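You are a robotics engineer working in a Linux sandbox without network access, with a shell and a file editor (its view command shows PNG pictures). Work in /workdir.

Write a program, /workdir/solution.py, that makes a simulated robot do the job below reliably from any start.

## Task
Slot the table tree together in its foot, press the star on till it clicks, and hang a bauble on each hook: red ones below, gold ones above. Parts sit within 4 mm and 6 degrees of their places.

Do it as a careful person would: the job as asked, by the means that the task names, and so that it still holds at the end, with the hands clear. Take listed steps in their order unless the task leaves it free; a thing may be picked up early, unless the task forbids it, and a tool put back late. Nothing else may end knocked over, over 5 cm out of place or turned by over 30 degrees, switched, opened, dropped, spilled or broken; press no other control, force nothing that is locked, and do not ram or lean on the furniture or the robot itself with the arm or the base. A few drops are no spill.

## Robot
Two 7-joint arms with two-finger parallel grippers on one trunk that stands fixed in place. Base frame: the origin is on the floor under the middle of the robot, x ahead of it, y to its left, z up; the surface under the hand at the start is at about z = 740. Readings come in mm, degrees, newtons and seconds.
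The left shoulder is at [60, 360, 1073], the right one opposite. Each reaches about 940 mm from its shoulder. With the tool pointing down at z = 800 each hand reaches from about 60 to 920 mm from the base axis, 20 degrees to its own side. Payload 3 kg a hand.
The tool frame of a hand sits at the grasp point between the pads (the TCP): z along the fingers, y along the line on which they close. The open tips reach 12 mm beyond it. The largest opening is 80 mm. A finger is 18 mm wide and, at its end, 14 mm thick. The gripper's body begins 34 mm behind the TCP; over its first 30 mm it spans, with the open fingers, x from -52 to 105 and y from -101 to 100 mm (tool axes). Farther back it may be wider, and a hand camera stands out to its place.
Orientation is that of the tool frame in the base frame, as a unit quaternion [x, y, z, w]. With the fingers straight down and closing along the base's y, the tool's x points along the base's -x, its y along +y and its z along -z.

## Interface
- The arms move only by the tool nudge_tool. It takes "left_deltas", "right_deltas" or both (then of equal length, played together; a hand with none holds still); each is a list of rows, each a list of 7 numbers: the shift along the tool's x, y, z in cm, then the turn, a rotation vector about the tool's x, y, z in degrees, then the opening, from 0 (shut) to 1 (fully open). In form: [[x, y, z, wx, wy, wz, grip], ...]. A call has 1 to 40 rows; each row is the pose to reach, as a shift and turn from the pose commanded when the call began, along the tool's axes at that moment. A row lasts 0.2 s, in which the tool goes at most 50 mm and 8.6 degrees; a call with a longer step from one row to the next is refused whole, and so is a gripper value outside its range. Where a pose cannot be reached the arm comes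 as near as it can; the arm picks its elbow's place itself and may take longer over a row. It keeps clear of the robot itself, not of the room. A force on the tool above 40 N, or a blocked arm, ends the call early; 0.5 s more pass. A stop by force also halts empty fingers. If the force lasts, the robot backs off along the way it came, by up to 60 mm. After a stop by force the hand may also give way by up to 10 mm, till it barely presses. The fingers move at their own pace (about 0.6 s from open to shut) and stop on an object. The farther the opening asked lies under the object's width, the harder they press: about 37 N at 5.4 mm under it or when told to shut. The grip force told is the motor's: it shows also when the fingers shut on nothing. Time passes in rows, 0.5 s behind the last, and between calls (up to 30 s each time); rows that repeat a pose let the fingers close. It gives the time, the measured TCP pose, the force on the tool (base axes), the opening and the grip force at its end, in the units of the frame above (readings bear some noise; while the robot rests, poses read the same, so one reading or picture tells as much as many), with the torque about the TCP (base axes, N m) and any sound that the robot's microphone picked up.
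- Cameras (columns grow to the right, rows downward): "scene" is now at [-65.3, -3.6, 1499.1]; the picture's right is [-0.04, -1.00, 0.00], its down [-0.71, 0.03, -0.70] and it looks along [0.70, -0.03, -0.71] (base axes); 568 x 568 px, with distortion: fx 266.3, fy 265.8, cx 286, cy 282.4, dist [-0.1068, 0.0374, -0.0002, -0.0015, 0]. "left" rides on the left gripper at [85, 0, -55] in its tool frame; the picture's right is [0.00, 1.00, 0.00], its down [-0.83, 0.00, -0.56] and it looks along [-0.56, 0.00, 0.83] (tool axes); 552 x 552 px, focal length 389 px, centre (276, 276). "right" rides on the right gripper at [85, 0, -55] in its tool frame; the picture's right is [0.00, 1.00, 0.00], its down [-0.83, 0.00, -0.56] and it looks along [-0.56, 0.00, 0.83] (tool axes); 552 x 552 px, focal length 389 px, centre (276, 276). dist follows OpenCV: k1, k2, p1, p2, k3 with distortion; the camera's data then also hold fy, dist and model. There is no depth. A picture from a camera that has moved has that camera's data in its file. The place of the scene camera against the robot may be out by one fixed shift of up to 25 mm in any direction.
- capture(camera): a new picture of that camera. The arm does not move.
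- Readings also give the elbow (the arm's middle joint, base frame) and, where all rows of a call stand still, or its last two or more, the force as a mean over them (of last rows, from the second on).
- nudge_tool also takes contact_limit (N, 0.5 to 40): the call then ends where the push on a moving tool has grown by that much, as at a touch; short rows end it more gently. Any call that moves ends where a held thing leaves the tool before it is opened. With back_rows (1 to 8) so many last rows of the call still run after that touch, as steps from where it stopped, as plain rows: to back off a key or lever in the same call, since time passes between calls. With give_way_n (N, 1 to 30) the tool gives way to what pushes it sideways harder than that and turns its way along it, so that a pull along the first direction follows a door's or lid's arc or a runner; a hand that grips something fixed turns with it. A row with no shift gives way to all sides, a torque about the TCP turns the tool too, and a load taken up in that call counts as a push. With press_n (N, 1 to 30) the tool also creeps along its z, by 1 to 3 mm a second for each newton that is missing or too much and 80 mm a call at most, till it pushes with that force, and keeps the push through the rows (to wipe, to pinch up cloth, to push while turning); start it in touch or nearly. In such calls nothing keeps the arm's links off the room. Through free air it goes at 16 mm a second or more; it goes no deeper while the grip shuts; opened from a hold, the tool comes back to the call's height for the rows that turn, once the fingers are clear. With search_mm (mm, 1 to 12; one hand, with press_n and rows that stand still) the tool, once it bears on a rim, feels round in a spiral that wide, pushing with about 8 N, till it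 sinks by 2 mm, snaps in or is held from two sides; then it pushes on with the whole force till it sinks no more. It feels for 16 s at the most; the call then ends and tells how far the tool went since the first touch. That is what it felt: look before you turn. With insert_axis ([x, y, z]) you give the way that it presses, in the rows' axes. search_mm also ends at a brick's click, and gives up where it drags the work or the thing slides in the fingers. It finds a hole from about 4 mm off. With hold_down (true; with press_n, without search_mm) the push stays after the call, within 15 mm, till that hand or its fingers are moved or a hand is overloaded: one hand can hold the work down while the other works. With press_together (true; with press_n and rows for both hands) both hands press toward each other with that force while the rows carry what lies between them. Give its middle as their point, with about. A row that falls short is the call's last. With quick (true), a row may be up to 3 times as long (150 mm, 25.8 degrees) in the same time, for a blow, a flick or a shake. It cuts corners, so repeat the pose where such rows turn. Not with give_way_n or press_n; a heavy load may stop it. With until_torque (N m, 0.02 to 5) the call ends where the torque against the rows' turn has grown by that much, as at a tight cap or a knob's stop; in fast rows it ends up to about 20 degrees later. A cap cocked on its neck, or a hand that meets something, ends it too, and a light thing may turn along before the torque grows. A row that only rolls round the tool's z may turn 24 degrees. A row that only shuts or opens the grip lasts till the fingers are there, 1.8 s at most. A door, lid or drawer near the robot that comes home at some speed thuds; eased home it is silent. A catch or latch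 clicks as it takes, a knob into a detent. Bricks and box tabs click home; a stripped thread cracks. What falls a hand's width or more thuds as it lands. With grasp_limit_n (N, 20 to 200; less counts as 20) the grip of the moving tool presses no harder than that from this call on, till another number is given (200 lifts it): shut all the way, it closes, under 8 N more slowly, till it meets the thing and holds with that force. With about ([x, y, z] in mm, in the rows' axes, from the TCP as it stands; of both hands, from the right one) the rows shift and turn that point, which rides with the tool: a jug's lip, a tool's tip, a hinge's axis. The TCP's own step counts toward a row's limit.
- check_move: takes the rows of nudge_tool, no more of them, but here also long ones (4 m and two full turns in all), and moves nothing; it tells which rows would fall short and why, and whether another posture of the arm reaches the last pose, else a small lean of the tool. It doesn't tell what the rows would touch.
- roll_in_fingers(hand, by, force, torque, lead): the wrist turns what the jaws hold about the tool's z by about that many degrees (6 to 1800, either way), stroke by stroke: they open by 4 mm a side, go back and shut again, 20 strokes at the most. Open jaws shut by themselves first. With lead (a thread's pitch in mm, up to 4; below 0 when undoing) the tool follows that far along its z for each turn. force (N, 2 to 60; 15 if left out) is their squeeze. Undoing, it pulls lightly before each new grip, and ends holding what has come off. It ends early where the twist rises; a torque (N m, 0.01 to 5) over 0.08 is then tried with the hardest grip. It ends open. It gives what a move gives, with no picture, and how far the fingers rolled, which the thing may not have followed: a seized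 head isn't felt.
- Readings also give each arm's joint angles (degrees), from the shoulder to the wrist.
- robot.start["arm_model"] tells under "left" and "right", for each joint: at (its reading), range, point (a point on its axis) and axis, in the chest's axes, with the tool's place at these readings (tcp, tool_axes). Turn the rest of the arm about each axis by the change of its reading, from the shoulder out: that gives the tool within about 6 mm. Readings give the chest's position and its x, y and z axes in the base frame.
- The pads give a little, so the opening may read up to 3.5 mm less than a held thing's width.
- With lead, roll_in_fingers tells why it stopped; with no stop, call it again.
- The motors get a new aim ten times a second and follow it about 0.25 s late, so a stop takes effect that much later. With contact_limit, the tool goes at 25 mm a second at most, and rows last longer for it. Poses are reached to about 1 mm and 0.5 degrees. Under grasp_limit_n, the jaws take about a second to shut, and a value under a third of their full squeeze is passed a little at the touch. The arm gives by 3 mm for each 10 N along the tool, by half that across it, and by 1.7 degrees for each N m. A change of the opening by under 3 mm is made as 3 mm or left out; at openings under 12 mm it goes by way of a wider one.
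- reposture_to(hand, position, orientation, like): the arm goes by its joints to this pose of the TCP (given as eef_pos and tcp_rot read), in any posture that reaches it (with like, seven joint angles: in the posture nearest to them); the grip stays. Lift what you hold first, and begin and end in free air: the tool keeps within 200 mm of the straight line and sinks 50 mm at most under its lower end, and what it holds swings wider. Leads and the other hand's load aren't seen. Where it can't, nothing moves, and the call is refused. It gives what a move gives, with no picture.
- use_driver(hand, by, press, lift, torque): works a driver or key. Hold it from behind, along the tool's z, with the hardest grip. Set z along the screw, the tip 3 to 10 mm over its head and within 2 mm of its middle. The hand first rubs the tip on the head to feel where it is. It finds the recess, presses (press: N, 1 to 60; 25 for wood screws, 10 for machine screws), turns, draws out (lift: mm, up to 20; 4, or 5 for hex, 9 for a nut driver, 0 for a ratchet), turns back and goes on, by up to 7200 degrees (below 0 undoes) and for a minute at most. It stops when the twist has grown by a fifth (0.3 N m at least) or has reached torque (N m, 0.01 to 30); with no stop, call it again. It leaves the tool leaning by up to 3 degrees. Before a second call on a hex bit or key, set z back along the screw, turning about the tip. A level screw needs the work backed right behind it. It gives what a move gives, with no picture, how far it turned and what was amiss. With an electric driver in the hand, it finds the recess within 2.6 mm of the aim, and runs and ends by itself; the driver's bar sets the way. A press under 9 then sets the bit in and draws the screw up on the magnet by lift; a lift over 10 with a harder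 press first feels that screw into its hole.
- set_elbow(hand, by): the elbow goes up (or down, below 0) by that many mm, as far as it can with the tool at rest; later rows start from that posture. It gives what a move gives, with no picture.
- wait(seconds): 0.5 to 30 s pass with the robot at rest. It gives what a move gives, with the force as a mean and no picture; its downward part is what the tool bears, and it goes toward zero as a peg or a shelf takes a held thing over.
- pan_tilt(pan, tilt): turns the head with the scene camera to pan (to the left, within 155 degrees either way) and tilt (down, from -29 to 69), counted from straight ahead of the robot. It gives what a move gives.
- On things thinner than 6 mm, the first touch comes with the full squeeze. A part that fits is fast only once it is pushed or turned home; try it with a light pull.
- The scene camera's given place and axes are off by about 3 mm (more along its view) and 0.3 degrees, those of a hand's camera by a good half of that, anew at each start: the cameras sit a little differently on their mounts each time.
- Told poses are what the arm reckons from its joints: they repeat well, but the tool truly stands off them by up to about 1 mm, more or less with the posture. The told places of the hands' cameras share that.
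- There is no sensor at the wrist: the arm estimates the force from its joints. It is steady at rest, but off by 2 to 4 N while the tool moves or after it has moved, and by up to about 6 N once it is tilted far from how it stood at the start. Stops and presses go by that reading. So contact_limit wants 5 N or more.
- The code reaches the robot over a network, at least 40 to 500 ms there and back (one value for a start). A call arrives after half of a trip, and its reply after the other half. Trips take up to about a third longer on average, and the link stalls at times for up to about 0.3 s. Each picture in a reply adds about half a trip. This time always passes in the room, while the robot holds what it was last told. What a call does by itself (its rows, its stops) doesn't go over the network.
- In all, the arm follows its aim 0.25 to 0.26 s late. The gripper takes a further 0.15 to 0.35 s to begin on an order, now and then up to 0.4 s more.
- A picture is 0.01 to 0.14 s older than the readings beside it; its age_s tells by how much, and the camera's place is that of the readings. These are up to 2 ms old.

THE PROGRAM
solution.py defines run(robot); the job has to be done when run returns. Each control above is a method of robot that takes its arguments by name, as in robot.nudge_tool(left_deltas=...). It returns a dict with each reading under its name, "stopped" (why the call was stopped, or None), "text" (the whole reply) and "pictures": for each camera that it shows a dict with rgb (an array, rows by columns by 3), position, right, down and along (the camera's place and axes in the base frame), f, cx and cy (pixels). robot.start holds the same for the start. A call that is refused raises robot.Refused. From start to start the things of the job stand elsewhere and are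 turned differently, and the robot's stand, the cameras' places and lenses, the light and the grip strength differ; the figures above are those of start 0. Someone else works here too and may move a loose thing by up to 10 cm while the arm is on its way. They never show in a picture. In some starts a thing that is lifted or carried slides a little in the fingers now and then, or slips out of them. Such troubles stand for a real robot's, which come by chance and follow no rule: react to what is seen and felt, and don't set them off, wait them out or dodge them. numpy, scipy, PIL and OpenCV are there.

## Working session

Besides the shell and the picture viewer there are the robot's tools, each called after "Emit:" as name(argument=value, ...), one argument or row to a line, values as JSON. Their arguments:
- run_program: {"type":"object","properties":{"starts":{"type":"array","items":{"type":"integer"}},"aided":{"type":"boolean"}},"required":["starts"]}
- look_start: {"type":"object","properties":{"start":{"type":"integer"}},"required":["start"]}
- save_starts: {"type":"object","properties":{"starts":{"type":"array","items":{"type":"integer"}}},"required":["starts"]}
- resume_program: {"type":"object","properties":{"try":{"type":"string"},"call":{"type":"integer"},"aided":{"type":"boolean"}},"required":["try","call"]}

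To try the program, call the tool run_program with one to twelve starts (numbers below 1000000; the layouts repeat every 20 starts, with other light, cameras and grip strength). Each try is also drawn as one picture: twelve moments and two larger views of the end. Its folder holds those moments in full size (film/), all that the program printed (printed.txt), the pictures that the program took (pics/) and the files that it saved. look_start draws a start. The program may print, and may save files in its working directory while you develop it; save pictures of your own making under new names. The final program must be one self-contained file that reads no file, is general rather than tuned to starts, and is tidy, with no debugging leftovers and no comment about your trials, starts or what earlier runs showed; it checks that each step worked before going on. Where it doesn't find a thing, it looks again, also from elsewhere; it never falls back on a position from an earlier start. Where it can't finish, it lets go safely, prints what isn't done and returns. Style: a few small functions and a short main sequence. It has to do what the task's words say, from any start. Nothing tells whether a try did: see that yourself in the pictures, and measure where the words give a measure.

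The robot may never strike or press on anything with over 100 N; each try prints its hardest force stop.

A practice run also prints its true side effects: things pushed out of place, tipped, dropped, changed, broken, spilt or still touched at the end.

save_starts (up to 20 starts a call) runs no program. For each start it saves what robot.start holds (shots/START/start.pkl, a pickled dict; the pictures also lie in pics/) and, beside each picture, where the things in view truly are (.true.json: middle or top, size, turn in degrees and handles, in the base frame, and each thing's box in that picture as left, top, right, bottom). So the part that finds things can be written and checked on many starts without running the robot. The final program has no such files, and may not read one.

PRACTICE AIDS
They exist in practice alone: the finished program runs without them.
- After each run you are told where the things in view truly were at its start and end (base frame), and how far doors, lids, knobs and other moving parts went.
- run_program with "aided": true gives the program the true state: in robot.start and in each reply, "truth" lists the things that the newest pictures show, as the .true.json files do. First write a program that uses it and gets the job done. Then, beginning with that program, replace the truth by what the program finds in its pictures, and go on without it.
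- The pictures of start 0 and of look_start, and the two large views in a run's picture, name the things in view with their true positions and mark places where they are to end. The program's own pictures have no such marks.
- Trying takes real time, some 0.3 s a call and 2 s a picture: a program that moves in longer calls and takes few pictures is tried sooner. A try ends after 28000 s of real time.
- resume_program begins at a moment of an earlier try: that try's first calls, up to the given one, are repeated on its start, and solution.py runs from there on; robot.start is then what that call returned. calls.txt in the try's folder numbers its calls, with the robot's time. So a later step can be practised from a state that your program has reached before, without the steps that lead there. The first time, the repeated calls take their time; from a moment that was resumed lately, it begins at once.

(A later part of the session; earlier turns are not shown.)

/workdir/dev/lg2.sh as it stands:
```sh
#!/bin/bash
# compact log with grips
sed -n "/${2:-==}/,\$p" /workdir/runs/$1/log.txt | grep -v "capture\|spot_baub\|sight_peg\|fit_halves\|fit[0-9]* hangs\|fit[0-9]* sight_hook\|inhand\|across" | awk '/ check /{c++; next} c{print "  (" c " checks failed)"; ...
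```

```bash
cd /workdir && dev/lg2.sh 049_start31 == 200 | head -150
```

```text
== press_star [] call 0 t 404.3
  fit1 find_star gold n=2 share=0.00 [ 574.1 -213.7  756. ] yaw -133.0 tilt [0. 0.]
  fit2 find_star gold n=2 share=0.00 [727.2  -4.8 948. ] yaw -11.9 tilt [0. 0.]
  spot_anyhow 0.71 [ 553.4 -197.3  763.3] yaw 133.5 tilt [16.6 47.3]
  spot_anyhow 0.55 [ 555.9 -198.8  758.1] yaw 172.2 tilt [86.5  0. ]
  fit3 take gold n=1 share=0.34 [ 555.7 -198.7  758.2] yaw -7.8 tilt [-86.5  -0. ]
  #41 GRIP right w=44.8 t=466.1 p=[554.6, -172.6, 769.9]
  (2 checks failed)
  #48 reposture right 478.8 [13.1, -0.3, 25.2, 117.5, 0.2, 62.8, 18.1] None
  fit4 find_star gold n=2 share=0.61 [621.2  83.2 746.7] yaw 90.0 tilt [-93.1  -3.6]
  (6 checks failed)
  fit5 take gold n=1 share=0.60 [621.2  83.2 746.8] yaw 90.0 tilt [-93.1  -3.6]
  #79 GRIP right w=44.5 t=524.1 p=[578.2, 83.1, 755.7]
  fit6 find_star gold n=2 share=0.60 [620.3  84.4 746.6] yaw 90.3 tilt [-93.2   0.8]
  (1 checks failed)
  #105 reposture right 562.3 [26.5, -0.3, 11.8, 117.6, 0.0, 62.7, 18.3] None
press_star: the right hand fell short by 211 mm, 0 degrees
  #117 reposture right 583.1 [12.6, -0.1, 25.7, 117.1, 0.2, 63.3, 18.2] None
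  fit7 find_star gold n=2 share=0.00 [ 574.1 -213.7  756. ] yaw -133.0 tilt [0. 0.]
  fit8 find_star gold n=2 share=0.02 [726.1  -1.3 948.1] yaw -11.9 tilt [-0. -0.]
  spot_anyhow 0.54 [614.7  77.1 764.5] yaw -98.2 tilt [111.5   0.2]
  spot_anyhow 0.50 [620.4  84.8 746.5] yaw 90.8 tilt [-92.8   0. ]
  fit9 take gold n=1 share=0.41 [620.6  84.7 746.6] yaw 90.8 tilt [-92.8   0. ]
  #163 GRIP right w=44.5 t=647.7 p=[573.3, 83.9, 754.9]
  #164 t=649.0 r 5  p=[574.1, 83.4, 797.7] F=[-1.1, -0.4, -0.8] w=0.0 stopped in row 4 (right hand): the held thing left the tool; 
press_star: stopped in row 4 (right hand): the held thing left the tool; 
  (1 checks failed)
  (1 checks failed)
  #174 reposture right 671.0 [11.9, -0.4, 26.3, 117.7, 0.4, 62.5, 18.1] None
  fit10 find_star gold n=2 share=0.00 [ 574.1 -213.7  756. ] yaw -133.0 tilt [0. 0.]
  fit11 find_star gold n=2 share=0.03 [726.1  -1.  948. ] yaw -11.9 tilt [-0. -0.]
  spot_anyhow 0.55 [610.8  77.1 765.2] yaw -96.7 tilt [112.1   0.2]
  spot_anyhow 0.53 [616.1  85.5 747. ] yaw -87.3 tilt [93.2 -0. ]
  fit12 take gold n=1 share=0.31 [616.2  85.4 747. ] yaw 92.7 tilt [-93.2   0. ]
  #220 GRIP right w=44.5 t=735.0 p=[569.3, 83.0, 754.9]
  fit13 find_star gold n=2 share=0.60 [585.9  83.1 740.1] yaw -27.5 tilt [0.9 0.6]
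  fit14 take gold n=1 share=0.58 [585.8  83.2 740. ] yaw -27.5 tilt [0.9 0.6]
  #244 GRIP right w=8.0 t=780.0 p=[586.3, 83.5, 776.0]
  fit15 line_up_star gold n=1 share=0.58 [728.1  -5.4 973.9] yaw -11.8 tilt [0.1 0.1]
way [ -0.3  -1.5 -29.2] -0.23914311901066107
  fit20 line_up_star gold n=1 share=0.58 [727.7  -5.3 964.8] yaw -11.8 tilt [ 0.1 -0.6]
way [ -0.1  -0.3 -19.6] -0.3601717228922629
star depth 1.5152015634234886
  #257 t=796.6 r 9 {'press_n': 15, 'insert_axis': [0.34620143454572583, -0.002414581914241369, 0.9381570958601021]} p=[726.5, -4.2, 982.2] F=[-2.6, -2.6, 14.9] w=8.0 heard: snap
== hang_bauble ['far', 'red'] call 262 t 805.3
hung far red [0. 0. 0.] yaw 0.0 tilt [-0. -0.] 0.0
  fit26 take gold n=1 share=0.45 [726.7  -5.  945.1] yaw -12.0 tilt [0. 0.]
  #282 GRIP right w=8.0 t=828.9 p=[726.4, -4.7, 983.1]
  fit27 take red n=1 share=0.65 [ 445.4 -175.4  765.2] yaw 47.5 tilt [-0.3 -0. ]
  #303 GRIP right w=18.6 t=865.2 p=[442.5, -177.9, 792.9]
hung far red [ 1.1 -1.1 -1.3] yaw -0.0 tilt [ 0. -0.] 0.8205128205128205
== hang_bauble ['far', 'gold'] call 313 t 878.2
hung far gold [ 0. -0.  0.] yaw -0.0 tilt [-0.  0.] 0.0
  fit32 take gold n=1 share=0.64 [ 488.5 -216.8  765.2] yaw 45.1 tilt [0.8 0.7]
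  #338 GRIP right w=18.6 t=909.5 p=[486.3, -219.4, 792.7]
hung far gold [ 0.2 -2.2  0.3] yaw -0.0 tilt [-0.  0.] 0.43243243243243246
== hang_bauble ['left', 'red'] call 348 t 921.5
hung left red [-0. -0. -0.] yaw -0.0 tilt [-0. -0.] 0.0
  fit37 take gold n=1 share=0.37 [726.6  -4.7 944.9] yaw 158.3 tilt [0. 0.]
  #368 GRIP right w=8.0 t=945.6 p=[726.5, -4.2, 982.7]
  fit38 take red n=1 share=0.73 [528.3 -88.4 765.1] yaw 46.0 tilt [ 0.3 -0. ]
  #389 GRIP right w=18.6 t=973.0 p=[525.4, -91.1, 792.5]
hung left red [ 1.3 -3.1 -1. ] yaw -0.0 tilt [-0.  0.] 0.8205128205128205
== hang_bauble ['left', 'gold'] call 399 t 985.5
hung left gold [0. 0. 0.] yaw 0.0 tilt [ 0. -0.] 0.0
  fit43 take gold n=1 share=0.67 [ 486.8 -131.8  765.2] yaw 47.2 tilt [-0.6  0. ]
  #424 GRIP right w=18.6 t=1014.9 p=[483.3, -134.1, 792.6]
hung left gold [ 0.2 -1.5 -0. ] yaw 0.0 tilt [ 0. -0.] 0.5
== hang_bauble ['near', 'red'] call 434 t 1026.5
hung near red [ 0. -0. -0.] yaw 0.0 tilt [0. 0.] 0.0
  fit48 take gold n=1 share=0.33 [726.1  -6.1 944.9] yaw 69.5 tilt [0. 0.]
  #454 GRIP right w=8.0 t=1049.5 p=[726.1, -6.1, 982.2]
  fit49 take red n=1 share=0.80 [ 518.8 -202.   767.7] yaw 55.9 tilt [111.8  33.7]
  #477 GRIP right w=24.3 t=1081.2 p=[519.9, -203.7, 771.2]
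  #480 t=1085.3 r 16  p=[451.5, -174.9, 869.1] F=[0.4, -1.7, 1.1] w=0.0 stopped in row 11 (right hand): the held thing left the tool; 
hang_bauble: stopped in row 11 (right hand): the held thing left the tool; 
  #490 reposture right 1103.8 [-13.7, -0.3, 52.0, 117.3, 0.3, 62.9, 18.2] None
hung near red [0. 0. 0.] yaw 0.0 tilt [-0.  0.] 0.0
  fit51 take red n=1 share=0.89 [453.3 -84.8 751.7] yaw -97.8 tilt [125.4 -25.1]
  #519 GRIP right w=27.4 t=1141.0 p=[452.7, -83.8, 760.2]
hang_bauble: the grasp missed
  #532 reposture right 1158.3 [30.9, -0.2, 7.3, 117.5, 0.2, 62.8, 18.1] None
hung near red [0. 0. 0.] yaw 0.0 tilt [0. 0.] 0.0
  fit53 take red n=1 share=0.57 [450.2 -81.4 751.7] yaw 69.0 tilt [-136.8   14.9]
  #561 GRIP right w=30.0 t=1193.4 p=[450.8, -83.5, 758.9]
  #561 t=1193.4 r 4  p=[450.8, -83.5, 758.9] F=[-2.1, 0.1, -0.8] w=30.0 stops so far: 1, the hardest at 40 N | stopped in row 1 (right hand): the force on the tool passed its limit at 40 N (the readin
hang_bauble: the grasp missed
  #573 reposture right 1212.6 [55.0, -0.1, -16.8, 117.4, 0.3, 62.8, 18.3] None
hung near red [0. 0. 0.] yaw -0.0 tilt [-0. -0.] 0.0
  fit55 take red n=1 share=0.49 [453.2 -82.1 751.3] yaw 51.7 tilt [-147.    3.]
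  #602 GRIP right w=26.6 t=1248.7 p=[455.6, -84.5, 760.7]
  fit56 take red n=1 share=0.68 [ 445.  -175.2  764.7] yaw -55.7 tilt [91.2 18.7]
  #628 GRIP right w=24.3 t=1289.2 p=[442.8, -176.4, 770.7]
  fit57 take red n=1 share=0.68 [ 445.4 -175.3  764.5] yaw -16.1 tilt [52.6 10.4]
  #654 GRIP right w=24.3 t=1329.1 p=[445.5, -176.1, 769.8]
  fit58 take red n=1 share=0.90 [ 437.5 -175.2  765.2] yaw -3.0 tilt [ 8.3 17.3]
  #678 GRIP right w=18.6 t=1365.4 p=[441.6, -179.4, 792.5]
hung near red [ 1.5 -0.1 -1.5] yaw -0.0 tilt [-0. -0.] 0.7948717948717948
== hang_bauble ['near', 'gold'] call 688 t 1378.4
hung near gold [0. 0. 0.] yaw 0.0 tilt [-0.  0.] 0.0
  fit63 take gold n=1 share=0.69 [ 563.8 -129.7  765.4] yaw 45.4 tilt [-0.3  0.2]
  #713 GRIP right w=18.6 t=1406.2 p=[561.0, -132.4, 793.3]
hung near gold [ 0.3 -2.4  0.3] yaw 0.0 tilt [-0.  0.] 0.2972972972972973
hang_bauble: the bauble does not hang on its hook
  #733 reposture right 1434.6 [63.1, -0.4, -24.7, 117.6, -0.1, 62.7, 18.5] None
hung near gold [-0.5 -1.7 -0.2] yaw 0.0 tilt [ 0. -0.] 0.7027027027027027
== check_baubles [] call 742 t 1444.1
hung far red [-2.1  1.6 -0.3] yaw 0.0 tilt [-0. -0.] 0.9375
hung far gold [ 0.4  1.4 -0.1] yaw 0.0 tilt [-0. -0.] 0.9318181818181818
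hung left red [ 0.2 -2.4 -0.8] yaw 0.0 tilt [0. 0.] 0.9090909090909091
hung left gold [ 1.1 -1.8  0.2] yaw 0.0 tilt [0. 0.] 1.0
hung near red [-1.  -0.8  0.1] yaw 0.0 tilt [ 0. -0.] 0.9166666666666666
hung near gold [-0.5 -2.2  1.2] yaw 0.0 tilt [ 0. -0.] 0.9791666666666666
== clear_hands [] call 752 t 1457.4
```

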